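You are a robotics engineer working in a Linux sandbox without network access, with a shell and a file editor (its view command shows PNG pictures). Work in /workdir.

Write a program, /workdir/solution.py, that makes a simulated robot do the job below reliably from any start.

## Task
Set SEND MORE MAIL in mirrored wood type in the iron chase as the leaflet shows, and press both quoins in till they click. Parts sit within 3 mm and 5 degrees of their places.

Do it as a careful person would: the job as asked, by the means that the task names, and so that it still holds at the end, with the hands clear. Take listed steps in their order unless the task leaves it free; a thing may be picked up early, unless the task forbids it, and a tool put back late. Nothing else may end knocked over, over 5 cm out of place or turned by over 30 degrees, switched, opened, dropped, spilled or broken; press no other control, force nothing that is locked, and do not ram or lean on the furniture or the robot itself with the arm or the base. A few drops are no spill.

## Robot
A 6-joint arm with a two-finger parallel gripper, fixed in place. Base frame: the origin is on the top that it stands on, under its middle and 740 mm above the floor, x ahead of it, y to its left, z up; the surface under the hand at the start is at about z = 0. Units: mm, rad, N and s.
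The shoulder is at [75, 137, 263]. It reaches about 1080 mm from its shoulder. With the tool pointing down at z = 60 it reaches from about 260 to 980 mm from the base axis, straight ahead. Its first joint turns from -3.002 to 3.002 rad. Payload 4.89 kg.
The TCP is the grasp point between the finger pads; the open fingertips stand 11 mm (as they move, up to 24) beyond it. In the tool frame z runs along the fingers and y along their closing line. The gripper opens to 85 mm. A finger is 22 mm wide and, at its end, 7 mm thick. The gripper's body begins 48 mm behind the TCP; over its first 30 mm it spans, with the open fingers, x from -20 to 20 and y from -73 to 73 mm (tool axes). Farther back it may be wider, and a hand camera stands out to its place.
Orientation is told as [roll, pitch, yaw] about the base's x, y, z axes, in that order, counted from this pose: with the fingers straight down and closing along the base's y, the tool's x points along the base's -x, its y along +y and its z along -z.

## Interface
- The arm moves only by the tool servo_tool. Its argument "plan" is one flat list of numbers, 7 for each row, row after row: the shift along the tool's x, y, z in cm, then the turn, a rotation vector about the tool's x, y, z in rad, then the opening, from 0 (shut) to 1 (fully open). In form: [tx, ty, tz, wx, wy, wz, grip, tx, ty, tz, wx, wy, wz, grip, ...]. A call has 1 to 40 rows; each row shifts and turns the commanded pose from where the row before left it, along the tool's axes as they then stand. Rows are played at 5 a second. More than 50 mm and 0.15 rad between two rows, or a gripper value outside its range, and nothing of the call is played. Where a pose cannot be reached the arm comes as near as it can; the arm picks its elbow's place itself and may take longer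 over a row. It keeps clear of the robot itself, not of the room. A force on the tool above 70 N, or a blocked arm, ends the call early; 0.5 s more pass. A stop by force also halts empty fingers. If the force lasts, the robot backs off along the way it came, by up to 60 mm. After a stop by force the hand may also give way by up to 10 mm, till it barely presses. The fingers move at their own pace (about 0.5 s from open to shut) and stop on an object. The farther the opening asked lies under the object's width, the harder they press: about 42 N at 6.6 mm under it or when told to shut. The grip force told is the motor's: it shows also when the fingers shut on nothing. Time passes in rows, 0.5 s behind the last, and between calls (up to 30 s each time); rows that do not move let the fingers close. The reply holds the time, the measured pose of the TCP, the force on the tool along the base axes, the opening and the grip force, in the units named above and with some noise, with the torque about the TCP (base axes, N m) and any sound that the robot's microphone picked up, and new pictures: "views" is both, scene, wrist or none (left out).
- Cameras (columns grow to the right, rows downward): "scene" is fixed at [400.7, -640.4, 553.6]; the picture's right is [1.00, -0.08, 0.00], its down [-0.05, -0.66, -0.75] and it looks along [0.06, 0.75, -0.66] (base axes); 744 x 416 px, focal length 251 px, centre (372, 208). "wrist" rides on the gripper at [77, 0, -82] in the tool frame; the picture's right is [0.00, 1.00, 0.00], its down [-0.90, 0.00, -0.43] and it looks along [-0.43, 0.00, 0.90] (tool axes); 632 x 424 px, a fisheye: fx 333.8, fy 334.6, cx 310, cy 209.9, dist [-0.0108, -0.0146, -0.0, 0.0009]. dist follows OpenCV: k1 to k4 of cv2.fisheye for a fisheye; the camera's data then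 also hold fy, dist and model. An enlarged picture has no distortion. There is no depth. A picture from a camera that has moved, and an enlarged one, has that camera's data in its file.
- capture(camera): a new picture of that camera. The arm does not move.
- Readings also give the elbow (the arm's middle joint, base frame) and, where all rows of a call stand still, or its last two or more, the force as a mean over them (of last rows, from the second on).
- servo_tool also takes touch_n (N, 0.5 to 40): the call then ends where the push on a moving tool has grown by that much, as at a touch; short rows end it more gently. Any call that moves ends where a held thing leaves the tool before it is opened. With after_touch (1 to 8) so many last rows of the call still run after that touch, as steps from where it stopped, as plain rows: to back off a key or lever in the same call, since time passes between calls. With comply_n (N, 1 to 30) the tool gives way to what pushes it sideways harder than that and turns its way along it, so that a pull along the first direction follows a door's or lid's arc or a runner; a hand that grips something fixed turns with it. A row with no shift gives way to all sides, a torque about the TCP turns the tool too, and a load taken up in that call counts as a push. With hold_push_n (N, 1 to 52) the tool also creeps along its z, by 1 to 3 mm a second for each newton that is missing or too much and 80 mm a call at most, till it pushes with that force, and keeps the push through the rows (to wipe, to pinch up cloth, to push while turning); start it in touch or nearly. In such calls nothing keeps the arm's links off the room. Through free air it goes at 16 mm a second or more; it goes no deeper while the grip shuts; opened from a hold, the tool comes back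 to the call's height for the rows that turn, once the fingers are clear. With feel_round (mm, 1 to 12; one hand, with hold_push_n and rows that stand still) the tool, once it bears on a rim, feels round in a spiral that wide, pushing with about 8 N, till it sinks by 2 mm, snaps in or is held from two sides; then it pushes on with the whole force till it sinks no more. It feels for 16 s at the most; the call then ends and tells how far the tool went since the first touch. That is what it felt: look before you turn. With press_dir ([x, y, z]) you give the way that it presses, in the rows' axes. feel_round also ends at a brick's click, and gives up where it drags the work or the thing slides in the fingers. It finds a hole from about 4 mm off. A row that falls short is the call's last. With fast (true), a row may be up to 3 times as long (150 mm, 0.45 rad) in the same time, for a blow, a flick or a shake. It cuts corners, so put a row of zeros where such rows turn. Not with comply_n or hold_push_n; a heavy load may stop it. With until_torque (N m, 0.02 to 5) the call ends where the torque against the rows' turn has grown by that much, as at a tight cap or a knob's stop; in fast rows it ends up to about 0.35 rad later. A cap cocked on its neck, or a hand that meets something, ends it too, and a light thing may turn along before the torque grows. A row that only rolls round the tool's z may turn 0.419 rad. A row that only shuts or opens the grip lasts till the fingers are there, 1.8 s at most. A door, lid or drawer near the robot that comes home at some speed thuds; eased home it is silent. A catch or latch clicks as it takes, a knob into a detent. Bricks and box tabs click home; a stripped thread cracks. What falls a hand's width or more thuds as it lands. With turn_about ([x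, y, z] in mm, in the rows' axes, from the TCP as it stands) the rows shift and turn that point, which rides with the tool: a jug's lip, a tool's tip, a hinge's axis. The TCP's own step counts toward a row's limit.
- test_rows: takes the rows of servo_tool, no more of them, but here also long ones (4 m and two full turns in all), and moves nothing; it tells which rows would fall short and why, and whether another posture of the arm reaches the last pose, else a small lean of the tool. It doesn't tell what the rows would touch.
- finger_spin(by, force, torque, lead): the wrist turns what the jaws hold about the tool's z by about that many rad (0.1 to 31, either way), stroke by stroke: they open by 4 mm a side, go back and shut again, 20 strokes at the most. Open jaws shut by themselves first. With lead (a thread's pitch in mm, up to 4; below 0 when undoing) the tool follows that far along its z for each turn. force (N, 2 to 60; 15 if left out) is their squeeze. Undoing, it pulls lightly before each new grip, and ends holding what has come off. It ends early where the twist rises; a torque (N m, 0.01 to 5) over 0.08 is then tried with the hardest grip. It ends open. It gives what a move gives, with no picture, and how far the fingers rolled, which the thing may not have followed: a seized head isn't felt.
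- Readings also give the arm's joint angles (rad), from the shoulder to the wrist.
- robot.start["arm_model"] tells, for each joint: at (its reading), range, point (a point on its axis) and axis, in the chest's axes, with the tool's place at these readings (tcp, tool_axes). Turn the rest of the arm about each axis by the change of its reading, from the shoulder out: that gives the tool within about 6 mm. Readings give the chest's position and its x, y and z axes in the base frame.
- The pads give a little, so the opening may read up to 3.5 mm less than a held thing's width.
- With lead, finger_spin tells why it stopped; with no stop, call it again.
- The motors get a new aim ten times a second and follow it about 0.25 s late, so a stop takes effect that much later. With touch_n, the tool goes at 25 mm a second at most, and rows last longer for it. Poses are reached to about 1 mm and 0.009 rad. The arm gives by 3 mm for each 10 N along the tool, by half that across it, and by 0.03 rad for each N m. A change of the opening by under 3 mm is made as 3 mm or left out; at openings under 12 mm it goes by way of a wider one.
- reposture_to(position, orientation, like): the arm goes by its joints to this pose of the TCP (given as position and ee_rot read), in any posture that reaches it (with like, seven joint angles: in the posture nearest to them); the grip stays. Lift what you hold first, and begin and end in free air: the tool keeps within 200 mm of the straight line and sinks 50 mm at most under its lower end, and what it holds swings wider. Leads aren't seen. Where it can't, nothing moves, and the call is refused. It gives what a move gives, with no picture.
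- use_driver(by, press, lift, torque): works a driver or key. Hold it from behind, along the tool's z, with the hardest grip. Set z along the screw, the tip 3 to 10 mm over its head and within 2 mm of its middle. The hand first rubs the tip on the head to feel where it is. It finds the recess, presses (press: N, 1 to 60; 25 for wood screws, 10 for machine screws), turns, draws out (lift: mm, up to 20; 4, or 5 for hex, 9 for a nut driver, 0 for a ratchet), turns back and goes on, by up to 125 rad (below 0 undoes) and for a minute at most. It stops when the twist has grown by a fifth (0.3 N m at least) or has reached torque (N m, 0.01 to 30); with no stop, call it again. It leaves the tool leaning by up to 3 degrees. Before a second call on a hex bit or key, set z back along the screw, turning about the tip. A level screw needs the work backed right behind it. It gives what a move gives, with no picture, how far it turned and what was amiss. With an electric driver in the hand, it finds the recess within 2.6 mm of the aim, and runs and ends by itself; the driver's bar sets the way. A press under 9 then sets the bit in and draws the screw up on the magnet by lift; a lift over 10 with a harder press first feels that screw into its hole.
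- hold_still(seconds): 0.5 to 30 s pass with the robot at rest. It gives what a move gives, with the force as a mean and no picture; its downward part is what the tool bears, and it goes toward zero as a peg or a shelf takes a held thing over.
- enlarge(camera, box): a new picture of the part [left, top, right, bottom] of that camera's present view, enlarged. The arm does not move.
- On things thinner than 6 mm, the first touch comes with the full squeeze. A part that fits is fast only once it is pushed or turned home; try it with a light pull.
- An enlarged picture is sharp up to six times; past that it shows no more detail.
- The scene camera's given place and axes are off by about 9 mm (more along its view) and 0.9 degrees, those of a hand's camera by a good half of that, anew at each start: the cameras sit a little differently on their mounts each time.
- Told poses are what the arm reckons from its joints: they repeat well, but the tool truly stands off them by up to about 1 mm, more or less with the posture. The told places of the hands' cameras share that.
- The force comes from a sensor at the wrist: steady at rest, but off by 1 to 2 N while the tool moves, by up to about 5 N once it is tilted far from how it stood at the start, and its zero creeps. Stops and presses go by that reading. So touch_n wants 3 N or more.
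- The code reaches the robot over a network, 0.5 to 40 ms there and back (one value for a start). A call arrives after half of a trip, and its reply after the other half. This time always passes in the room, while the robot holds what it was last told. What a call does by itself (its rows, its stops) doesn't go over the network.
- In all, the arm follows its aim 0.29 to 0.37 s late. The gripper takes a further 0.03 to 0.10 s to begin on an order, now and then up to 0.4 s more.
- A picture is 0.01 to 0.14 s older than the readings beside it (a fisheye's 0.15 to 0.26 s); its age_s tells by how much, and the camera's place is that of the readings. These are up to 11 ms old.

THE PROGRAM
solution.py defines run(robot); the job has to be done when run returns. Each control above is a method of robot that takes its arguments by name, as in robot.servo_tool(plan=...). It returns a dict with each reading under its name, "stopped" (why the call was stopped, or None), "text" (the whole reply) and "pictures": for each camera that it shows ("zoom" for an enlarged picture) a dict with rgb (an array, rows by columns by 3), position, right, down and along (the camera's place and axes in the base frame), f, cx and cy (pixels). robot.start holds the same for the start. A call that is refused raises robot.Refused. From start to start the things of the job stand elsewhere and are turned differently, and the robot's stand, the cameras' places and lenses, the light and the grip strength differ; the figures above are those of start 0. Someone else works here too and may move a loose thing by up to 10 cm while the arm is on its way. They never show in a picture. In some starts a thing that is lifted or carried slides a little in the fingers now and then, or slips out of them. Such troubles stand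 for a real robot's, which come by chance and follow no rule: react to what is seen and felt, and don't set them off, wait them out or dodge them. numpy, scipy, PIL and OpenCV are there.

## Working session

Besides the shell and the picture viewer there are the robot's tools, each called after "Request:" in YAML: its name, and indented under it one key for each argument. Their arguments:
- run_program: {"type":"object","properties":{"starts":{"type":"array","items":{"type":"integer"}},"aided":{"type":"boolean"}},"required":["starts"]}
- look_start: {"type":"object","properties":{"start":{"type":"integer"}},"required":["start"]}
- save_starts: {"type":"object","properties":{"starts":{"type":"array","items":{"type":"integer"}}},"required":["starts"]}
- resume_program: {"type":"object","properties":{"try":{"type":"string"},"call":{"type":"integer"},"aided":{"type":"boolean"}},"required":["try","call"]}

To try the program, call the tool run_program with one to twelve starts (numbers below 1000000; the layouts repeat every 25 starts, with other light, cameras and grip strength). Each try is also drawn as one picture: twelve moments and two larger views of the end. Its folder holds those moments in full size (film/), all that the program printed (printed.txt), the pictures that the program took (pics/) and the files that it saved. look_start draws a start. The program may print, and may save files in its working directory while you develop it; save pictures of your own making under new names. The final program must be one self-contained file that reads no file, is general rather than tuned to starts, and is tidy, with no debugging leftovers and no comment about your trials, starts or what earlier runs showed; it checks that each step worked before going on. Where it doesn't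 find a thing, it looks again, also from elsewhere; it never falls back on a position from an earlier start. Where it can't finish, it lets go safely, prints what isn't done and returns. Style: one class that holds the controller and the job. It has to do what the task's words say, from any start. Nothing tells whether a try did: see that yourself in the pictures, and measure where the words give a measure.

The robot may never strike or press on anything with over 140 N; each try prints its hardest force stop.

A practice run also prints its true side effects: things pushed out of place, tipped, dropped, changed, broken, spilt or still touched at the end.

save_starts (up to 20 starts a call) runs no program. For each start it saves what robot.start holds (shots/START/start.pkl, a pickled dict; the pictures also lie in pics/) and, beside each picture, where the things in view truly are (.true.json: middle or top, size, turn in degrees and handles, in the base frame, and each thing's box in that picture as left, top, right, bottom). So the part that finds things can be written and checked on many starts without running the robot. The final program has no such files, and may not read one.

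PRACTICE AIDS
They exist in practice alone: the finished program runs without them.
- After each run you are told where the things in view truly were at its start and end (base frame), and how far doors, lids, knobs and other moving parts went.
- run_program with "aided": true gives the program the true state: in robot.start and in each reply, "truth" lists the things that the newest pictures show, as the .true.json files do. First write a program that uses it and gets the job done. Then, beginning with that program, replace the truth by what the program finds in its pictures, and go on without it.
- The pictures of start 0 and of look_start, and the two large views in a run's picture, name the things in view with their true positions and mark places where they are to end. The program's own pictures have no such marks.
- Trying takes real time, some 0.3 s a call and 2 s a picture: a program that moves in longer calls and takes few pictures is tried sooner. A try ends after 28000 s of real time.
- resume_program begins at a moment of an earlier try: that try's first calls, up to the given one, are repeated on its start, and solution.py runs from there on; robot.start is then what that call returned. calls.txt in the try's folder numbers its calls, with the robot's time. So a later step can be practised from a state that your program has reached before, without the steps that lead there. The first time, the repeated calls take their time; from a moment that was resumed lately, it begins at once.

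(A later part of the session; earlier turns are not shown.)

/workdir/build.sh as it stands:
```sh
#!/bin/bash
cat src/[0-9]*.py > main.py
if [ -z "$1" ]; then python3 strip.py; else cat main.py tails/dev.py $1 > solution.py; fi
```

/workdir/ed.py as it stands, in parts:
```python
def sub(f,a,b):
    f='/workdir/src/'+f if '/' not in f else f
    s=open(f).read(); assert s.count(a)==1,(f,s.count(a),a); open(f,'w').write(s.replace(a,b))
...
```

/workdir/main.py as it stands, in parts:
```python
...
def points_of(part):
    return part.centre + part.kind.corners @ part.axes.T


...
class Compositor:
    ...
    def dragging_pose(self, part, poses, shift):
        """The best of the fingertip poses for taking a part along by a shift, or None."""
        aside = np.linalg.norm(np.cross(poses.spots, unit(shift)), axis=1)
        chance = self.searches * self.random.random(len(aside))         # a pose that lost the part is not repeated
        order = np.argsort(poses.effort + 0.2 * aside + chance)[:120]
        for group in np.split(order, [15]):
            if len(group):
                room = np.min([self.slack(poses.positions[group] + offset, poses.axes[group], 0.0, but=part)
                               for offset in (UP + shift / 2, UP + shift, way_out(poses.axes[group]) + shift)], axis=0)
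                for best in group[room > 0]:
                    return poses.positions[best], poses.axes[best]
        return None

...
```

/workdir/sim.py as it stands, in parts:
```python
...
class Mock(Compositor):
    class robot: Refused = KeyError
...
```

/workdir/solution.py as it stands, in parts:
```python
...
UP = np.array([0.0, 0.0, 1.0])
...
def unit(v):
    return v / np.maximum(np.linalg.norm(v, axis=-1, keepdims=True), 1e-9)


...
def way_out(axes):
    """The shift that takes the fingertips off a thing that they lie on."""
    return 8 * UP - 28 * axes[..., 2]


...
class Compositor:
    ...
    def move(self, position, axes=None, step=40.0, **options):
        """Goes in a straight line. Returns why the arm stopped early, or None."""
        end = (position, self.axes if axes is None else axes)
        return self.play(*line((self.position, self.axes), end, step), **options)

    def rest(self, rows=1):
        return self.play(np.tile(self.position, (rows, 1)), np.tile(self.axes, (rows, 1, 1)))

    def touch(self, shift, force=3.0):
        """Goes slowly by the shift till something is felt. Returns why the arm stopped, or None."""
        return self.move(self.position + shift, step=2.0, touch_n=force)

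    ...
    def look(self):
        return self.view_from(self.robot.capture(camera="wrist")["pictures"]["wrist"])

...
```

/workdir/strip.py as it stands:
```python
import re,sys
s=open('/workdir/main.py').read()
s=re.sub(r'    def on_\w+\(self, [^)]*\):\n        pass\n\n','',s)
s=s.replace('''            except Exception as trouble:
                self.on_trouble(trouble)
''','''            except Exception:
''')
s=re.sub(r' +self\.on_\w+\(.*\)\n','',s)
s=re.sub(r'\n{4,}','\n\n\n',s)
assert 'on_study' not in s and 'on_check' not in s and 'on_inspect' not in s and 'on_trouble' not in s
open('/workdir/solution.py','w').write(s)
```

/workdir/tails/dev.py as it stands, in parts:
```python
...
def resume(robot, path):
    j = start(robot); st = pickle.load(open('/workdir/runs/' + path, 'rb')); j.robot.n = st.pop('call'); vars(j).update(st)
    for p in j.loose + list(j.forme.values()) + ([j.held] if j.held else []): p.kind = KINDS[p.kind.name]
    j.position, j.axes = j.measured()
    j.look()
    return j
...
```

Request:
resume_program:
  try: "059_start108"
  call: 684
  aided: true

```text
start 108: the program ran to its end; ended at 1247 s after 38 calls; force stops 1, the hardest at 70 N; side effects: paints leaflet was pushed out of place; picture: runs/063_start108/film.png
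truly, at the start (base frame, mm): side furniture strip middle [1061.0, -62.0, 8.0], turned -2.0 degrees; letter s block middle [414.0, -406.0, 12.0], turned 158.0 degrees; letter e block middle [487.0, -462.0, 12.0], turned 112.0 degrees; letter n block middle [523.0, -147.0, 12.0], turned 65.0 degrees; letter d block middle [294.0, -190.0, 12.0], turned 8.0 degrees; thin reglet strip middle [976.0, 78.0, 4.0], turned 167.0 degrees; letter m block middle [575.0, -218.0, 12.0], turned 9.0 degrees; letter o block middle [660.0, -257.0, 12.0], turned -141.0 degrees; letter r block middle [531.0, -346.0, 12.0], turned 151.0 degrees; letter e block middle [900.0, -199.0, 12.0], turned 156.0 degrees; thin reglet strip middle [895.0, -3.0, 4.0], turned 49.0 degrees; letter m block middle [782.0, -423.0, 12.0], turned 1.0 degrees; letter a block middle [780.0, -291.0, 12.0], turned -142.0 degrees; letter i block middle [594.0, -388.0, 12.0], turned -96.0 degrees; letter l block middle [445.0, -326.0, 12.0], turned 59.0 degrees; blank spacer middle [772.0, 211.0, 8.0], turned 77.0 degrees
truly, at the end (base frame, mm): side furniture strip middle [989.0, -1.0, 8.0], turned -8.0 degrees; letter s block middle [678.0, 4.0, 18.0], turned 45.0 degrees; letter e block middle [660.0, -14.0, 18.0], turned 45.0 degrees; letter n block middle [640.0, -34.0, 18.0], turned 45.0 degrees; letter d block middle [618.0, -56.0, 18.0], turned 45.0 degrees; thin reglet strip middle [665.0, -45.0, 14.0], turned -135.0 degrees; letter m block middle [747.0, -71.0, 18.0], turned 45.0 degrees; letter o block middle [688.0, -57.0, 18.0], turned -135.0 degrees; letter r block middle [669.0, -76.0, 18.0], turned 45.0 degrees; letter e block middle [651.0, -94.0, 18.0], turned 45.0 degrees; thin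 reglet strip middle [701.0, -81.0, 14.0], turned 45.0 degrees; letter m block middle [711.0, -34.0, 18.0], turned 45.0 degrees; letter a block middle [724.0, -93.0, 18.0], turned 45.0 degrees; letter i block middle [709.0, -109.0, 18.0], turned -135.0 degrees; letter l block middle [697.0, -121.0, 18.0], turned 45.0 degrees; blank spacer middle [683.0, -133.0, 14.0], turned 45.0 degrees
start [1009.2   -8.5   41.1] shift [-37.8  14.5  -0. ] up [-0.3 -0.  -1. ] angles [-8.6 14.5 -0.1 -0. ]
([1006.0, -8.0, 8.0], -8.0, 0)
   free [-6.9  1.  35.2] [-0.6, -2.9, 1.9] [0.4, -0.02, 0.11] 
   touch [-0.   0.3  0.3] [-0.4, -2.8, 2.5] [0.37, 0.08, 0.1] stopped in row 6: the force on
   press [0.1 0.3 0.3] [0.1, -3.0, 4.4] [0.39, 0.03, 0.12] 
   drag [-5.3  1.8  0.3] [0.3, -3.0, 2.5] [0.4, 0.08, 0.1] stopped in row 2: the force on
   drag [-9.4  2.9  0.4] [0.3, -2.5, 1.9] [0.33, 0.09, 0.07] 
   drag [-14.2   5.    0.2] [-0.4, -2.4, 1.3] [0.31, -0.01, 0.08] 
   drag [-19.1   6.2   0.5] [-0.4, -2.9, 1.5] [0.38, 0.0, 0.09] 
1 ([1007.0, -9.0, 8.0], -8.0, 0)
   free [-7.1  0.8 35.2] [-0.1, -2.3, 1.0] [0.31, 0.02, 0.08] 
   touch [-0.  -0.8  0.3] [0.0, -2.7, 2.9] [0.37, 0.11, 0.08] stopped in row 6: the force on
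   press [ 0.1 -0.8  0.3] [-1.0, -3.0, 5.5] [0.42, 0.12, 0.11] 
   drag [-3.8  0.4  0.5] [1.6, -3.0, 4.8] [0.35, 0.04, 0.09] 
   drag [-8.6  2.4  0.3] [1.8, -3.4, 4.8] [0.4, 0.12, 0.09] 
   drag [-13.1   4.    0.4] [2.0, -3.1, 5.4] [0.36, 0.09, 0.08] 
   drag [-17.5   5.8   0.6] [1.8, -2.6, 5.5] [0.35, 0.01, 0.08] 
2.2 ([988.0, -2.0, 8.0], -8.0, 0)
   free [-7.1  1.  35.3] [-0.1, -3.0, 2.2] [0.4, 0.06, 0.1] 
   touch [ 0.7 -0.1  0.2] [-0.1, -2.8, 2.0] [0.37, 0.07, 0.11] stopped in row 6: the force on
   press [ 0.8 -0.2  0.2] [-1.4, -2.7, 6.7] [0.4, 0.13, 0.12] 
   drag [-3.4  0.4  1.3] [1.2, -3.7, 9.9] [0.29, 0.06, 0.08] 
   drag [-8.1  1.6  0.1] [1.0, -4.9, 7.5] [0.32, 0.1, 0.07] 
   drag [-13.4   3.7  -1. ] [0.2, -4.3, 5.7] [0.35, 0.06, 0.08] 
   drag [-19.2   5.9  -2.6] [-0.3, -4.5, 4.6] [0.43, 0.02, 0.09] 
3.5 ([989.0, -1.0, 8.0], -8.0, 0)
```

```bash
cd /workdir && cp final_v2.py solution.py
```

```text
(no output)
```

```bash
cd /workdir && grep "stopped" runs/063_start108/log.txt | cut -c1-260; grep -n -B6 -A3 "70 N\|exceed\|above" runs/051_start54/log.txt | sed 's/  */ /g' | cut -c1-210 | head -30; grep -n "^QUOIN\|^TYPE_\|^BLANKS" -A2 solution.py | head -14; sed -n '/^def unit/,/^$/p' solution.py
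cat > tails/r108.py <<'E'

def run(robot):
    j = resume(robot, '060_start108/state_s15.pkl')
    axes = j.axes.copy(); start = j.position - way_out(axes)
    way = unit(np.array([-37.8, 14.5, 0]))
    def strip():
        j.look(); t = [t for t in j.robot.truth if 'side' in t['name']]
        return t and (t[0]['centre'], t[0]['yaw'], t[0]['tilt'])
    j.opening = 0.0
    first = strip(); print(first)
    for back, deeper, sign in [(4.5, 1, 1), (0, 1, 1), (4.5, 2, 1), (0, 2, 1), (4.5, 1, 1), (-2, 1, 1), (4.5, 3.5, 1), (2, 1, 1), (6.5, 1, 1), (0, 1, 1), (4.5, 1.5, 1)]:
        p = start - back * way
        j.move(p + way_out(axes), axes); j.rest(2)
        j.move(p + 7 * UP, step=5.0, touch_n=3.0) or j.touch(-12 * UP)
        j.move(j.position - deeper * UP); f0 = j.reading['ft_force']
        s = j.move(j.position + 20 * way, step=4.0, touch_n=6.0); f1 = j.reading['ft_force']; went = (j.position - p) @ way
        j.move(j.position + 1.4 * way_out(axes))
        now = strip(); d = (np.array(now[0]) - first[0]) * [1, 1, 0]
        print('back', back, 'deeper', deeper, 'hand', round(went), 'strip', round(d @ way), now[1:], f0, f1, (s or '')[18:70])
        start = start + d; first = now
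E
./build.sh tails/r108.py
```

```text
   #591 t1214 rows6 T [ 277.4 -175.1   41.8] F [-0.4, -2.8, 2.5] op 0.0 32.0 ['stopped in row 6: the force on the tool changed by as much as was asked; the commanded pose now lies on the ro']
   #594 t1217 rows2 T [ 274.8 -170.3   41.8] F [0.3, -3.0, 2.5] op 0.0 30.0 ['stopped in row 2: the force on the tool passed its limit at 70 N (the readings are from after the stop); the c']
   #603 t1227 rows6 T [ 276.6 -177.3   41.8] F [0.0, -2.7, 2.9] op 0.0 29.5 ['stopped in row 6: the force on the tool changed by as much as was asked; the commanded pose now lies on the ro']
   #615 t1240 rows6 T [ 269.2 -158.9   41.7] F [-0.1, -2.8, 2.0] op 0.0 32.3 ['stopped in row 6: the force on the tool changed by as much as was asked; the commanded pose now lies on the ro']
501-[402] INSPECT E off [ 1.2 -0.3 0. ] yaw 0.0 q 0.83
502-[402] DRAG [-34.3 18.2 53.4] [3.5 0. 0. ] [-75.7 0. 0. -75.7]
503- #403 t713 rows17 [-34.4 18.1 89. ] F [0.3, -1.0, 0.1] op 0.0 34.7 
504- #404 t715 rows6 T [-34.5 18. 60.6] F [0.2, -1.1, 0.2] op 0.0 34.1 
505- #405 t717 rows6 T [-34.4 18.2 53.5] F [0.5, -0.5, 1.0] op 0.0 32.8 ['stopped in row 6: the force on the tool changed by as much as was asked; the commanded pose now lies on the ro']
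506- #406 t718 rows1 [-34.5 18.2 53.4] F [0.5, -0.7, 2.9] op 0.0 33.5 
507: #407 t718 rows1 T [-31.8 18.1 53.6] F [0.5, -0.6, 0.1] op 0.0 34.1 ['stopped in row 1: the force on the tool passed its limit at 70 N (the readings are from after the stop); the c']
508- #408 t720 rows2 [-32.5 18. 104.7] F [0.1, -0.6, 0.2] op 0.0 34.0 
509- #409 t722 rows11 [ 17.1 -61.3 191. ] F [0.3, -0.5, 0.3] op 0.0 34.3 
510- #410 enlarge
76:BLANKS = {"spacer": ((14, 42, 16), "pale"), "reglet": ((114, 8.5, 16), "pale"),
77-          "side strip": ((17, 143, 16), "red"), "foot strip": ((131, 17, 16), "dark")}
78:QUOIN_BODY, QUOIN_KEY = (36, 18, 14), (24, 12, 8)
79:TYPE_LENGTH, TYPE_BODY, TYPE_FACE = 42.0, 20.0, 3.0
80:TYPE_TOP = BED + TYPE_BODY + TYPE_FACE
81-LINES = (("S", "E", "N", "D"), ("M", "O", "R", "E"), ("M", "A", "I", "L", "spacer"))
82-
def unit(v):
    return v / np.maximum(np.linalg.norm(v, axis=-1, keepdims=True), 1e-9)
```

Request:
resume_program:
  try: "059_start108"
  call: 684
  aided: true

```text
start 108: the program ran to its end; ended at 1309 s after 90 calls; force stops 1, the hardest at 70 N; side effects: paints leaflet was pushed out of place; picture: runs/064_start108/film.png
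truly, at the start (base frame, mm): side furniture strip middle [1061.0, -62.0, 8.0], turned -2.0 degrees; letter s block middle [414.0, -406.0, 12.0], turned 158.0 degrees; letter e block middle [487.0, -462.0, 12.0], turned 112.0 degrees; letter n block middle [523.0, -147.0, 12.0], turned 65.0 degrees; letter d block middle [294.0, -190.0, 12.0], turned 8.0 degrees; thin reglet strip middle [976.0, 78.0, 4.0], turned 167.0 degrees; letter m block middle [575.0, -218.0, 12.0], turned 9.0 degrees; letter o block middle [660.0, -257.0, 12.0], turned -141.0 degrees; letter r block middle [531.0, -346.0, 12.0], turned 151.0 degrees; letter e block middle [900.0, -199.0, 12.0], turned 156.0 degrees; thin reglet strip middle [895.0, -3.0, 4.0], turned 49.0 degrees; letter m block middle [782.0, -423.0, 12.0], turned 1.0 degrees; letter a block middle [780.0, -291.0, 12.0], turned -142.0 degrees; letter i block middle [594.0, -388.0, 12.0], turned -96.0 degrees; letter l block middle [445.0, -326.0, 12.0], turned 59.0 degrees; blank spacer middle [772.0, 211.0, 8.0], turned 77.0 degrees
truly, at the end (base frame, mm): side furniture strip middle [848.0, 50.0, 8.0], turned -26.0 degrees; letter s block middle [678.0, 4.0, 18.0], turned 45.0 degrees; letter e block middle [660.0, -14.0, 18.0], turned 45.0 degrees; letter n block middle [640.0, -34.0, 18.0], turned 45.0 degrees; letter d block middle [618.0, -56.0, 18.0], turned 45.0 degrees; thin reglet strip middle [665.0, -45.0, 14.0], turned -135.0 degrees; letter m block middle [747.0, -71.0, 18.0], turned 45.0 degrees; letter o block middle [688.0, -57.0, 18.0], turned -135.0 degrees; letter r block middle [669.0, -76.0, 18.0], turned 45.0 degrees; letter e block middle [651.0, -94.0, 18.0], turned 45.0 degrees; thin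 reglet strip middle [701.0, -81.0, 14.0], turned 45.0 degrees; letter m block middle [711.0, -34.0, 18.0], turned 45.0 degrees; letter a block middle [724.0, -93.0, 18.0], turned 45.0 degrees; letter i block middle [709.0, -109.0, 18.0], turned -135.0 degrees; letter l block middle [697.0, -121.0, 18.0], turned 45.0 degrees; blank spacer middle [683.0, -133.0, 14.0], turned 45.0 degrees
([1006.0, -8.0, 8.0], -8.0, 0)
back 4.5 deeper 1 hand 20 strip 20 (-5.0, 0) [-0.6, -3.2, 4.4] [1.2, -2.6, 4.1] 
back 0 deeper 1 hand 20 strip 19 (-6.0, 0) [-0.2, -2.7, 3.7] [1.0, -3.4, 4.3] 
back 4.5 deeper 2 hand 20 strip 19 (-17.0, 0) [-1.1, -2.7, 5.7] [1.1, -3.5, 5.0] 
back 0 deeper 2 hand 16 strip 4 (-12.0, 0) [-0.4, -2.8, 5.9] [-0.1, -2.5, 2.0] the force on the tool passed its limit at 70 N (the 
back 4.5 deeper 1 hand 20 strip 19 (-12.0, 0) [-0.2, -3.0, 4.3] [1.5, -2.6, 4.1] 
back -2 deeper 1 hand 20 strip -5 (-12.0, 0) [0.2, -2.6, 4.3] [0.6, -2.4, 1.7] 
back 4.5 deeper 3.5 hand 16 strip 18 (-23.0, 0) [-1.3, -3.0, 7.4] [0.3, -1.8, 3.6] the force on the tool changed by as much as was aske
back 2 deeper 1 hand 20 strip 18 (-17.0, 0) [0.4, -3.1, 4.6] [1.0, -3.1, 4.6] 
back 6.5 deeper 1 hand 20 strip 18 (-25.0, 0) [-0.3, -2.9, 4.2] [1.7, -3.0, 4.4] 
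back 0 deeper 1 hand 20 strip 19 (-25.0, 0) [-0.1, -2.8, 4.6] [1.4, -3.4, 5.1] 
back 4.5 deeper 1.5 hand 19 strip 19 (-26.0, 0) [-1.1, -2.6, 6.1] [1.4, -4.0, 5.8]
```

```bash
cd /workdir && cp final_v2.py solution.py
```

```text
(no output)
```

```bash
cd /workdir && python - <<'E'
from ed import *
sub('src/50_handle.py','''        chance = self.searches * self.random.random(len(aside))         # a pose that lost the part is not repeated
        order = np.argsort(poses.effort + 0.2 * aside + chance)[:120]
''','''        chance = self.searches * self.random.random(len(aside))         # a pose that lost the part is not repeated
        bearing = (poses.spots + 0.6 * np.ptp(points_of(part)[:, 2]) * unit(shift)) @ part.axes
        tipping = ((np.abs(bearing) + 3 - part.kind.half) * (np.abs(part.axes[2]) < 0.7)).max(axis=1).clip(0)
        tipping *= poses.axes[:, 2, 2] > -0.999         # a leaning fingertip lets a part tip over its leading edge
        order = np.argsort(poses.effort + 0.2 * aside + 1.5 * tipping + chance)[:120]
''')
E
./build.sh tails/full.py; awk 'length>120' main.py | head -3
```

```text
(no output)
```

Request:
run_program:
  starts: [70,108,58,52]
  aided: true

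```text
start 70: the program ran to its end; ended at 1784 s after 1112 calls; force stops 0; side effects: none; picture: runs/065_start70/film.png
truly, at the start (base frame, mm): side furniture strip middle [552.0, -306.0, 8.0], turned 39.0 degrees; letter s block middle [254.0, -817.0, 12.0], turned -168.0 degrees; letter e block middle [596.0, -444.0, 12.0], turned -96.0 degrees; letter n block middle [454.0, -874.0, 12.0], turned 145.0 degrees; letter d block middle [427.0, -611.0, 12.0], turned -44.0 degrees; thin reglet strip middle [461.0, -231.0, 4.0], turned 89.0 degrees; letter m block middle [365.0, -849.0, 12.0], turned -168.0 degrees; letter o block middle [529.0, -744.0, 12.0], turned -79.0 degrees; letter r block middle [314.0, -760.0, 12.0], turned -77.0 degrees; letter e block middle [510.0, -427.0, 12.0], turned -54.0 degrees; thin reglet strip middle [287.0, -241.0, 4.0], turned 115.0 degrees; letter m block middle [309.0, -666.0, 12.0], turned 144.0 degrees; letter a block middle [536.0, -671.0, 12.0], turned 148.0 degrees; letter i block middle [611.0, -762.0, 12.0], turned 83.0 degrees; letter l block middle [380.0, -280.0, 12.0], turned -70.0 degrees; blank spacer middle [391.0, -180.0, 8.0], turned 27.0 degrees
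truly, at the end (base frame, mm): side furniture strip middle [327.0, -527.0, 14.0], turned 90.0 degrees; letter s block middle [277.0, -417.0, 18.0], turned 90.0 degrees; letter e block middle [327.0, -506.0, 18.0], turned 90.0 degrees; letter n block middle [277.0, -471.0, 18.0], turned -90.0 degrees; letter d block middle [277.0, -502.0, 18.0], turned 90.0 degrees; thin reglet strip middle [302.0, -461.0, 14.0], turned 90.0 degrees; letter m block middle [378.0, -421.0, 18.0], turned 90.0 degrees; letter o block middle [327.0, -453.0, 18.0], turned -90.0 degrees; letter r block middle [327.0, -481.0, 18.0], turned 90.0 degrees; letter e block middle [277.0, -443.0, 18.0], turned 90.0 degrees; thin reglet strip middle [352.0, -461.0, 14.0], turned -90.0 degrees; letter m block middle [327.0, -421.0, 18.0], turned 90.0 degrees; letter a block middle [378.0, -454.0, 18.0], turned 90.0 degrees; letter i block middle [378.0, -475.0, 18.0], turned 90.0 degrees; letter l block middle [378.0, -493.0, 18.0], turned 90.0 degrees; blank spacer middle [378.0, -511.0, 14.0], turned 90.0 degrees
579 the arm was stopped on its way: stopped in row 20: the held thing left
855 the foot strip does not lie against the type
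1034 the quoin slipped out of the fingers
The forme is set, and both quoins have clicked home.
16 checked; off: 
leans 0 drags 6

start 108: the program ran to its end; ended at 1319 s after 756 calls; force stops 0; side effects: none; picture: runs/065_start108/film.png
truly, at the start (base frame, mm): side furniture strip middle [1061.0, -62.0, 8.0], turned -2.0 degrees; letter s block middle [414.0, -406.0, 12.0], turned 158.0 degrees; letter e block middle [487.0, -462.0, 12.0], turned 112.0 degrees; letter n block middle [523.0, -147.0, 12.0], turned 65.0 degrees; letter d block middle [294.0, -190.0, 12.0], turned 8.0 degrees; thin reglet strip middle [976.0, 78.0, 4.0], turned 167.0 degrees; letter m block middle [575.0, -218.0, 12.0], turned 9.0 degrees; letter o block middle [660.0, -257.0, 12.0], turned -141.0 degrees; letter r block middle [531.0, -346.0, 12.0], turned 151.0 degrees; letter e block middle [900.0, -199.0, 12.0], turned 156.0 degrees; thin reglet strip middle [895.0, -3.0, 4.0], turned 49.0 degrees; letter m block middle [782.0, -423.0, 12.0], turned 1.0 degrees; letter a block middle [780.0, -291.0, 12.0], turned -142.0 degrees; letter i block middle [594.0, -388.0, 12.0], turned -96.0 degrees; letter l block middle [445.0, -326.0, 12.0], turned 59.0 degrees; blank spacer middle [772.0, 211.0, 8.0], turned 77.0 degrees
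truly, at the end (base frame, mm): side furniture strip middle [636.0, -109.0, 14.0], turned 45.0 degrees; letter s block middle [678.0, 4.0, 18.0], turned 45.0 degrees; letter e block middle [660.0, -14.0, 18.0], turned 45.0 degrees; letter n block middle [640.0, -34.0, 18.0], turned 45.0 degrees; letter d block middle [618.0, -56.0, 18.0], turned 45.0 degrees; thin reglet strip middle [665.0, -44.0, 14.0], turned -135.0 degrees; letter m block middle [747.0, -70.0, 18.0], turned 45.0 degrees; letter o block middle [688.0, -57.0, 18.0], turned -135.0 degrees; letter r block middle [669.0, -76.0, 18.0], turned 45.0 degrees; letter e block middle [651.0, -94.0, 18.0], turned 45.0 degrees; thin reglet strip middle [701.0, -80.0, 14.0], turned 45.0 degrees; letter m block middle [711.0, -34.0, 18.0], turned 45.0 degrees; letter a block middle [724.0, -93.0, 18.0], turned 45.0 degrees; letter i block middle [708.0, -108.0, 18.0], turned -135.0 degrees; letter l block middle [696.0, -121.0, 18.0], turned 45.0 degrees; blank spacer middle [683.0, -133.0, 14.0], turned 45.0 degrees
The forme is set, and both quoins have clicked home.
16 checked; off: 
leans 0 drags 4

start 58: the program ran to its end; ended at 1378 s after 785 calls; force stops 0; side effects: none; picture: runs/065_start58/film.png
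truly, at the start (base frame, mm): side furniture strip middle [1061.0, -62.0, 8.0], turned -2.0 degrees; letter s block middle [414.0, -406.0, 12.0], turned 158.0 degrees; letter e block middle [487.0, -462.0, 12.0], turned 112.0 degrees; letter n block middle [523.0, -147.0, 12.0], turned 65.0 degrees; letter d block middle [294.0, -190.0, 12.0], turned 8.0 degrees; thin reglet strip middle [976.0, 78.0, 4.0], turned 167.0 degrees; letter m block middle [575.0, -218.0, 12.0], turned 9.0 degrees; letter o block middle [660.0, -257.0, 12.0], turned -141.0 degrees; letter r block middle [531.0, -346.0, 12.0], turned 151.0 degrees; letter e block middle [900.0, -199.0, 12.0], turned 156.0 degrees; thin reglet strip middle [895.0, -3.0, 4.0], turned 49.0 degrees; letter m block middle [782.0, -423.0, 12.0], turned 1.0 degrees; letter a block middle [780.0, -291.0, 12.0], turned -142.0 degrees; letter i block middle [594.0, -388.0, 12.0], turned -96.0 degrees; letter l block middle [445.0, -326.0, 12.0], turned 59.0 degrees; blank spacer middle [772.0, 211.0, 8.0], turned 77.0 degrees
truly, at the end (base frame, mm): side furniture strip middle [636.0, -109.0, 14.0], turned 45.0 degrees; letter s block middle [678.0, 4.0, 18.0], turned 45.0 degrees; letter e block middle [660.0, -14.0, 18.0], turned 45.0 degrees; letter n block middle [640.0, -34.0, 18.0], turned 45.0 degrees; letter d block middle [618.0, -56.0, 18.0], turned 45.0 degrees; thin reglet strip middle [665.0, -45.0, 14.0], turned -135.0 degrees; letter m block middle [747.0, -70.0, 18.0], turned 45.0 degrees; letter o block middle [688.0, -57.0, 18.0], turned -135.0 degrees; letter r block middle [669.0, -76.0, 18.0], turned 45.0 degrees; letter e block middle [651.0, -94.0, 18.0], turned 45.0 degrees; thin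 reglet strip middle [701.0, -80.0, 14.0], turned 45.0 degrees; letter m block middle [711.0, -34.0, 18.0], turned 45.0 degrees; letter a block middle [724.0, -93.0, 18.0], turned 45.0 degrees; letter i block middle [708.0, -108.0, 18.0], turned -135.0 degrees; letter l block middle [696.0, -121.0, 18.0], turned 45.0 degrees; blank spacer middle [683.0, -133.0, 14.0], turned 45.0 degrees
605 the side strip is no longer where it was
The forme is set, and both quoins have clicked home.
16 checked; off: 
leans 0 drags 4

start 52: the program ran to its end; ended at 1177 s after 694 calls; force stops 0; side effects: none; picture: runs/065_start52/film.png
truly, at the start (base frame, mm): side furniture strip middle [1000.0, 212.0, 8.0], turned -144.0 degrees; letter s block middle [644.0, -404.0, 12.0], turned -175.0 degrees; letter e block middle [912.0, -259.0, 12.0], turned -135.0 degrees; letter n block middle [440.0, -180.0, 12.0], turned 27.0 degrees; letter d block middle [455.0, -370.0, 12.0], turned 84.0 degrees; thin reglet strip middle [1007.0, 32.0, 4.0], turned 49.0 degrees; letter m block middle [599.0, -313.0, 12.0], turned 140.0 degrees; letter o block middle [839.0, -380.0, 12.0], turned 67.0 degrees; letter r block middle [660.0, -480.0, 12.0], turned 96.0 degrees; letter e block middle [501.0, -225.0, 12.0], turned 137.0 degrees; thin reglet strip middle [949.0, -158.0, 4.0], turned 127.0 degrees; letter m block middle [692.0, -235.0, 12.0], turned -115.0 degrees; letter a block middle [622.0, -183.0, 12.0], turned 132.0 degrees; letter i block middle [874.0, -188.0, 12.0], turned 165.0 degrees; letter l block middle [529.0, -275.0, 12.0], turned -163.0 degrees; blank spacer middle [940.0, -63.0, 8.0], turned -159.0 degrees
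truly, at the end (base frame, mm): side furniture strip middle [707.0, -109.0, 14.0], turned -135.0 degrees; letter s block middle [749.0, 4.0, 18.0], turned 45.0 degrees; letter e block middle [722.0, -94.0, 18.0], turned 45.0 degrees; letter n block middle [711.0, -33.0, 18.0], turned 45.0 degrees; letter d block middle [689.0, -56.0, 18.0], turned 45.0 degrees; thin reglet strip middle [736.0, -44.0, 14.0], turned 45.0 degrees; letter m block middle [782.0, -34.0, 18.0], turned 45.0 degrees; letter o block middle [759.0, -57.0, 18.0], turned 45.0 degrees; letter r block middle [740.0, -76.0, 18.0], turned 45.0 degrees; letter e block middle [731.0, -14.0, 18.0], turned 45.0 degrees; thin reglet strip middle [772.0, -80.0, 14.0], turned 45.0 degrees; letter m block middle [817.0, -70.0, 18.0], turned 45.0 degrees; letter a block middle [794.0, -93.0, 18.0], turned 45.0 degrees; letter i block middle [779.0, -108.0, 18.0], turned -135.0 degrees; letter l block middle [767.0, -120.0, 18.0], turned 45.0 degrees; blank spacer middle [754.0, -133.0, 14.0], turned -135.0 degrees
The forme is set, and both quoins have clicked home.
16 checked; off: 
leans 0 drags 4
```

```bash
cd /workdir && cp final_v2.py solution.py; python t52.py | sed 's/  */ /g; s/\[ /[/g' | grep "^065"
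```

```text
065/108 590 side s 160 up [-0. 0.5 -0.9] dF [2.2 2.7] z [-0.4 -0.5 -0.4] ok 2 q0.53
065/52 510 side s 40 up [0.3 0.5 -0.8] dF [2.8 3.2] z [0.3 0.2 0.2] ok 1 q0.51
065/58 597 side s 160 up [-0.6 0. -0.8] dF [-0.5 2.2] z [0.9 0.6 0.9] LOST
065/70 994 quoin 12 up [0. -0.8 -0.6] dF [5.2 6. ] z [-0.1 -0.1 -0.3] ok 2 q0.48
```

```bash
cd /workdir; grep -v "^   #" runs/065_start70/log.txt | awk '{ if (match($0,/\[[0-9]+/)) n=substr($0,RSTART+1,RLENGTH-1)+0; if (n>=560 && n<=1000) print }' | grep -v "\] check" | sed 's/  */ /g; s/\[ /[/g; s/np.float64//g' | cut -c1-210 | head -70; grep -v "^   #" runs/065_start58/log.txt | grep -A5 "^\[597\] DRAG" | sed 's/  */ /g' | cut -c1-200
```

```text
[569] short -0.1
[571] INSPECT side strip off [-0.3 0.3 0. ] yaw -0.1 q 0.99
[571] FILL 16 foot strip
[571] grip foot strip at [422.1 -166.5 8. ] up [0. 0. 1.] yaw -86.1 q 0.79 (array([-23.2, 0. , 0. , -27.1]), 0.0, (31.0), None) 0.0s
[573] note foot strip at [422.9 -166.6 8. ] up [0. 0. 1.] yaw -86.1 q 0.97
[579] TROUBLE the arm was stopped on its way: stopped in row 20: the held thing left the tool; the commanded pose is now the measured one
[580] FILL 16 foot strip
[582] INSPECT foot strip off [0. -3.2 0. ] yaw 1.4 q 0.95
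[590] FLAT False foot strip at [0. -64.7 14. ] up [0. 0. 1.] yaw 1.4 q 0.95
[613] STUDY foot strip at [5.2 -77.3 14. ] up [0. 0. 1.] yaw 0.0 q 1.00 -> foot strip at [0.8 -76.4 14. ] up [0. 0. 1.] yaw 0.6 q 0.87 False TRUE letter i [-5.3 -32.7 18.1] yaw -0 tilt 0 size [13.0, 42.0, 23.0]
[632] STUDY foot strip at [-243.6 -247.5 8. ] up [0. 0. 1.] yaw 63.1 q 0.49 -> None None None
[640] STUDY foot strip at [-223.2 -207.5 8. ] up [0. 0. 1.] yaw 62.4 q 0.27 -> None None None
[687] STUDY foot strip at [-61.2 -109.2 8. ] up [0. 0. 1.] yaw 39.8 q 0.27 -> foot strip at [4.3 -69.9 8. ] up [-0. -0. 1.] yaw 5.3 q 0.72 False TRUE letter i [-5.3 -32.7 18.1] yaw -0 tilt 0 size [13.0, 42.0, 2
[718] STUDY foot strip at [-375.2 124.9 8. ] up [0. 0. 1.] yaw 31.6 q 0.37 -> None None None
[726] STUDY foot strip at [-52.3 -165.8 8. ] up [0. 0. 1.] yaw 80.8 q 0.38 -> None None None
[751] STUDY foot strip at [-187. 79.8 8. ] up [0. 0. 1.] yaw 56.5 q 0.63 -> None None None
[771] STUDY foot strip at [-30.4 -125. 8. ] up [0. 0. 1.] yaw 4.0 q 0.76 -> None None None
[795] STUDY foot strip at [-127.9 -90.2 8. ] up [0. 0. 1.] yaw 78.7 q 0.27 -> None None None
[803] INSPECT foot strip off [0. -3. 0.] yaw 1.2 q 0.8
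[807] FLAT False foot strip at [0. -64.5 14. ] up [0. 0. 1.] yaw 1.2 q 0.80
[830] STUDY foot strip at [2.7 -78.9 14. ] up [0. 0. 1.] yaw -0.6 q 1.00 -> foot strip at [2. -77.9 14. ] up [0. -0. 1.] yaw -0.1 q 0.87 False TRUE letter i [-5.3 -32.7 18.1] yaw -0 tilt 0 size [13.0, 42.0, 23.
[830] note foot strip at [2. -77.9 14. ] up [0. -0. 1.] yaw -0.1 q 0.87
[830] grip foot strip at [2. -77.9 14. ] up [0. -0. 1.] yaw -0.1 q 0.87 None 0.4s
[835] short None
[840] short None
[845] short None
[850] short None
[855] short None
[855] TROUBLE the foot strip does not lie against the type
[856] FILL 16 foot strip
[880] STUDY foot strip at [4.7 -60.6 14. ] up [0. 0. 1.] yaw 0.6 q 0.96 -> foot strip at [4.7 -62.5 24.8] up [0.1 -0.1 1. ] yaw 0.5 q 0.87 True TRUE letter i [-5.3 -32.7 18.1] yaw -0 tilt 0 size [13.0, 42.0, 23
[880] note foot strip at [4.7 -62.5 24.8] up [0.1 -0.1 1. ] yaw 0.5 q 0.87
[880] grip foot strip at [4.7 -62.5 24.8] up [0.1 -0.1 1. ] yaw 0.5 q 0.87 (array([-65.1, 0. , 0. , 25.4]), (-0.13887680230487542), (31.0), array([209.6, -178.2, 37.3])) 0.4s
[882] note foot strip at [4.8 -60.9 24.8] up [0.1 -0.1 1. ] yaw 0.5 q 0.93
[887] note foot strip at [4.8 -60.9 25.3] up [0.1 1. 0.1] yaw 0.5 q 0.00
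[887] grip foot strip at [4.8 -60.9 25.3] up [0.1 1. 0.1] yaw 0.5 q 0.00 None 0.3s
[887] DRAG [3.6 -59.8 58. ] [8.5 -8.5 0. ] [-66.8 0. 0. 113.1]
[893] note foot strip at [12.5 -69.2 25.3] up [0.1 1. 0.1] yaw 0.5 q 0.00
[894] note foot strip at [12.5 -69.9 25.3] up [0.1 1. 0.1] yaw 0.4 q 0.98
[894] DRAG [11.3 -70.7 58.3] [8.5 -8.5 0. ] [-65.5 0. 0. 114.4]
[900] note foot strip at [19.8 -78.2 25.3] up [0.1 1. 0.1] yaw 0.4 q 0.98
[901] note foot strip at [21.5 -76.1 25.3] up [0.1 1. 0.1] yaw -1.3 q 0.94
[901] grip foot strip at [21.5 -76.1 25.3] up [0.1 1. 0.1] yaw -1.3 q 0.94 (array([-48.7, 29.5, -25.2, -143. ]), (-0.7686944087321748), (30.0), array([169.6, -194.7, 148.1])) 0.5s
[904] note foot strip at [21.2 -78.4 25.3] up [0.1 1. 0.1] yaw 0.8 q 0.97
[914] note foot strip at [174.4 -192.6 65.5] up [1. -0. 0.] yaw 114.1 q 0.00
[915] grip foot strip at [174.4 -192.6 65.5] up [1. -0. 0.] yaw 114.1 q 0.00 (array([-31.4, -34.7, -30.6, -36.3]), (-0.7853981633974483), (31.0), array([181.4, -186.1, 26.4])) 0.3s
[917] note foot strip at [175.8 -192.3 65.5] up [1. -0. 0.] yaw 114.1 q 0.87
[927] note foot strip at [174.5 -192.9 8. ] up [0. 0. 1.] yaw 44.7 q 0.00
[928] grip foot strip at [174.5 -192.9 8. ] up [0. 0. 1.] yaw 44.7 q 0.00 (array([-45.5, -0. , -0. , -0.2]), 0.0, (31.0), None) 0.0s
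[930] note foot strip at [174.4 -192.5 8. ] up [0. 0. 1.] yaw 45.1 q 0.97
[947] short None
[952] short -0.5
[952] FILL 17 quoin
[952] grip quoin at [370.7 15.3 9. ] up [0. 1. 0.] yaw 166.6 q 0.87 (array([-42.6, -10.5, -5.8, -28.7]), (0.20943951023931956), (50.0), array([175. , -192.6, 26.5])) 0.4s
[954] note quoin at [371.7 14.6 9. ] up [0. 1. 0.] yaw 167.2 q 0.87
[964] note quoin at [175. -192. 9.] up [0. 1. -0.] yaw 157.3 q 0.00
[965] grip quoin at [175. -192. 9.] up [0. 1. -0.] yaw 157.3 q 0.00 (array([-55.2, 33.4, 19.3, -26.7]), (0.9075712110370706), (50.0), array([162.5, -205. , 24.6])) 0.1s
[967] note quoin at [174.3 -193.3 9. ] up [0. 1. -0.] yaw 158.2 q 0.78
[977] note quoin at [174.1 -192.4 7. ] up [-0. 0. 1.] yaw 134.9 q 0.00
[978] grip quoin at [174.1 -192.4 7. ] up [-0. 0. 1.] yaw 134.9 q 0.00 (array([-45.6, 0. , 0. , 89.5]), 0.0, (32.0), None) 0.0s
[980] note quoin at [173.1 -192.5 7. ] up [-0. 0. 1.] yaw 134.9 q 0.67
[994] INSPECT quoin off [-0.9 -0.4 0. ] yaw 0.0 q 0.74
[994] FILL 18 quoin
[994] grip quoin at [314.4 184.3 9. ] up [0. 1. 0.] yaw -39.8 q 0.67 None 0.4s
[994] DRAG [318.1 180.8 37.3] [-0. -12. 0.] [-43.6 -34.2 -45.3 43.7]
[1000] note quoin at [315.4 173.3 9. ] up [0. 1. 0.] yaw -39.8 q 0.67
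[597] DRAG [ 275.1 -245.1 41.1] [ 0. 160. 0.] [-11.2 37.2 -0. 0. ]
[604] note side strip at [276.9 -88.6 8. ] up [0. 0. 1.] yaw -46.2 q 0.82
[605] TROUBLE the side strip is no longer where it was
[606] FILL 15 side strip
[625] STUDY side strip at [ 275. -100.8 8. ] up [0. 0. 1.] yaw -41.1 q 0.67 -> side strip at [ 275.1 -100.3 8. ] up [-0. -0. 1.] yaw -40.5 q 0.84 False TRUE side furn [ 276.2 -100.8 8.4] yaw -41 tilt 
[625] note side strip at [ 275.1 -100.3 8. ] up [-0. -0. 1.] yaw -40.5 q 0.84
```

```bash
cd /workdir && ./build.sh && cp solution.py final_v3.py && rm -rf src_ctx11b && cp -r src src_ctx11b && awk 'length>120' solution.py | head -3; python -c "import solution; print('ok')"; diff final_v2.py final_v3.py; grep -n "open(\|pickle\|truth\|on_[a-z]*(" solution.py | grep -v "on_canvas\|iron_on\|section_\|position_" | head
```

```text
ok
595a596,604
> def behind_foot(eye, points):
>     """Whether the robot's foot hides points from an eye."""
>     hidden, rays = np.zeros(points.shape[:-1], bool), (points - eye + 1e-6).astype(np.float32)
>     for centre, _, half in ROBOT_FOOT:
>         first, second = (np.float32(centre + sign * (half + 1) - eye) / rays for sign in (1, -1))
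>         hidden |= np.minimum(first, second).max(axis=-1).clip(0) < np.maximum(first, second).min(axis=-1).clip(max=1)
>     return hidden
> 
> 
600c609,611
<     rgb, seen = rectify(view, centre + span[:, None] * axes[:, 0] + span[:, None, None] * axes[:, 1])
---
>     points = centre + span[:, None] * axes[:, 0] + span[:, None, None] * axes[:, 1]
>     rgb, seen = rectify(view, points)
>     seen &= ~behind_foot(view.position, points)
1662c1673,1676
<         order = np.argsort(poses.effort + 0.2 * aside + chance)[:120]
---
>         bearing = (poses.spots + 0.6 * np.ptp(points_of(part)[:, 2]) * unit(shift)) @ part.axes
>         tipping = ((np.abs(bearing) + 3 - part.kind.half) * (np.abs(part.axes[2]) < 0.7)).max(axis=1).clip(0)
>         tipping *= poses.axes[:, 2, 2] > -0.999         # a leaning fingertip lets a part tip over its leading edge
>         order = np.argsort(poses.effort + 0.2 * aside + 1.5 * tipping + chance)[:120]
```

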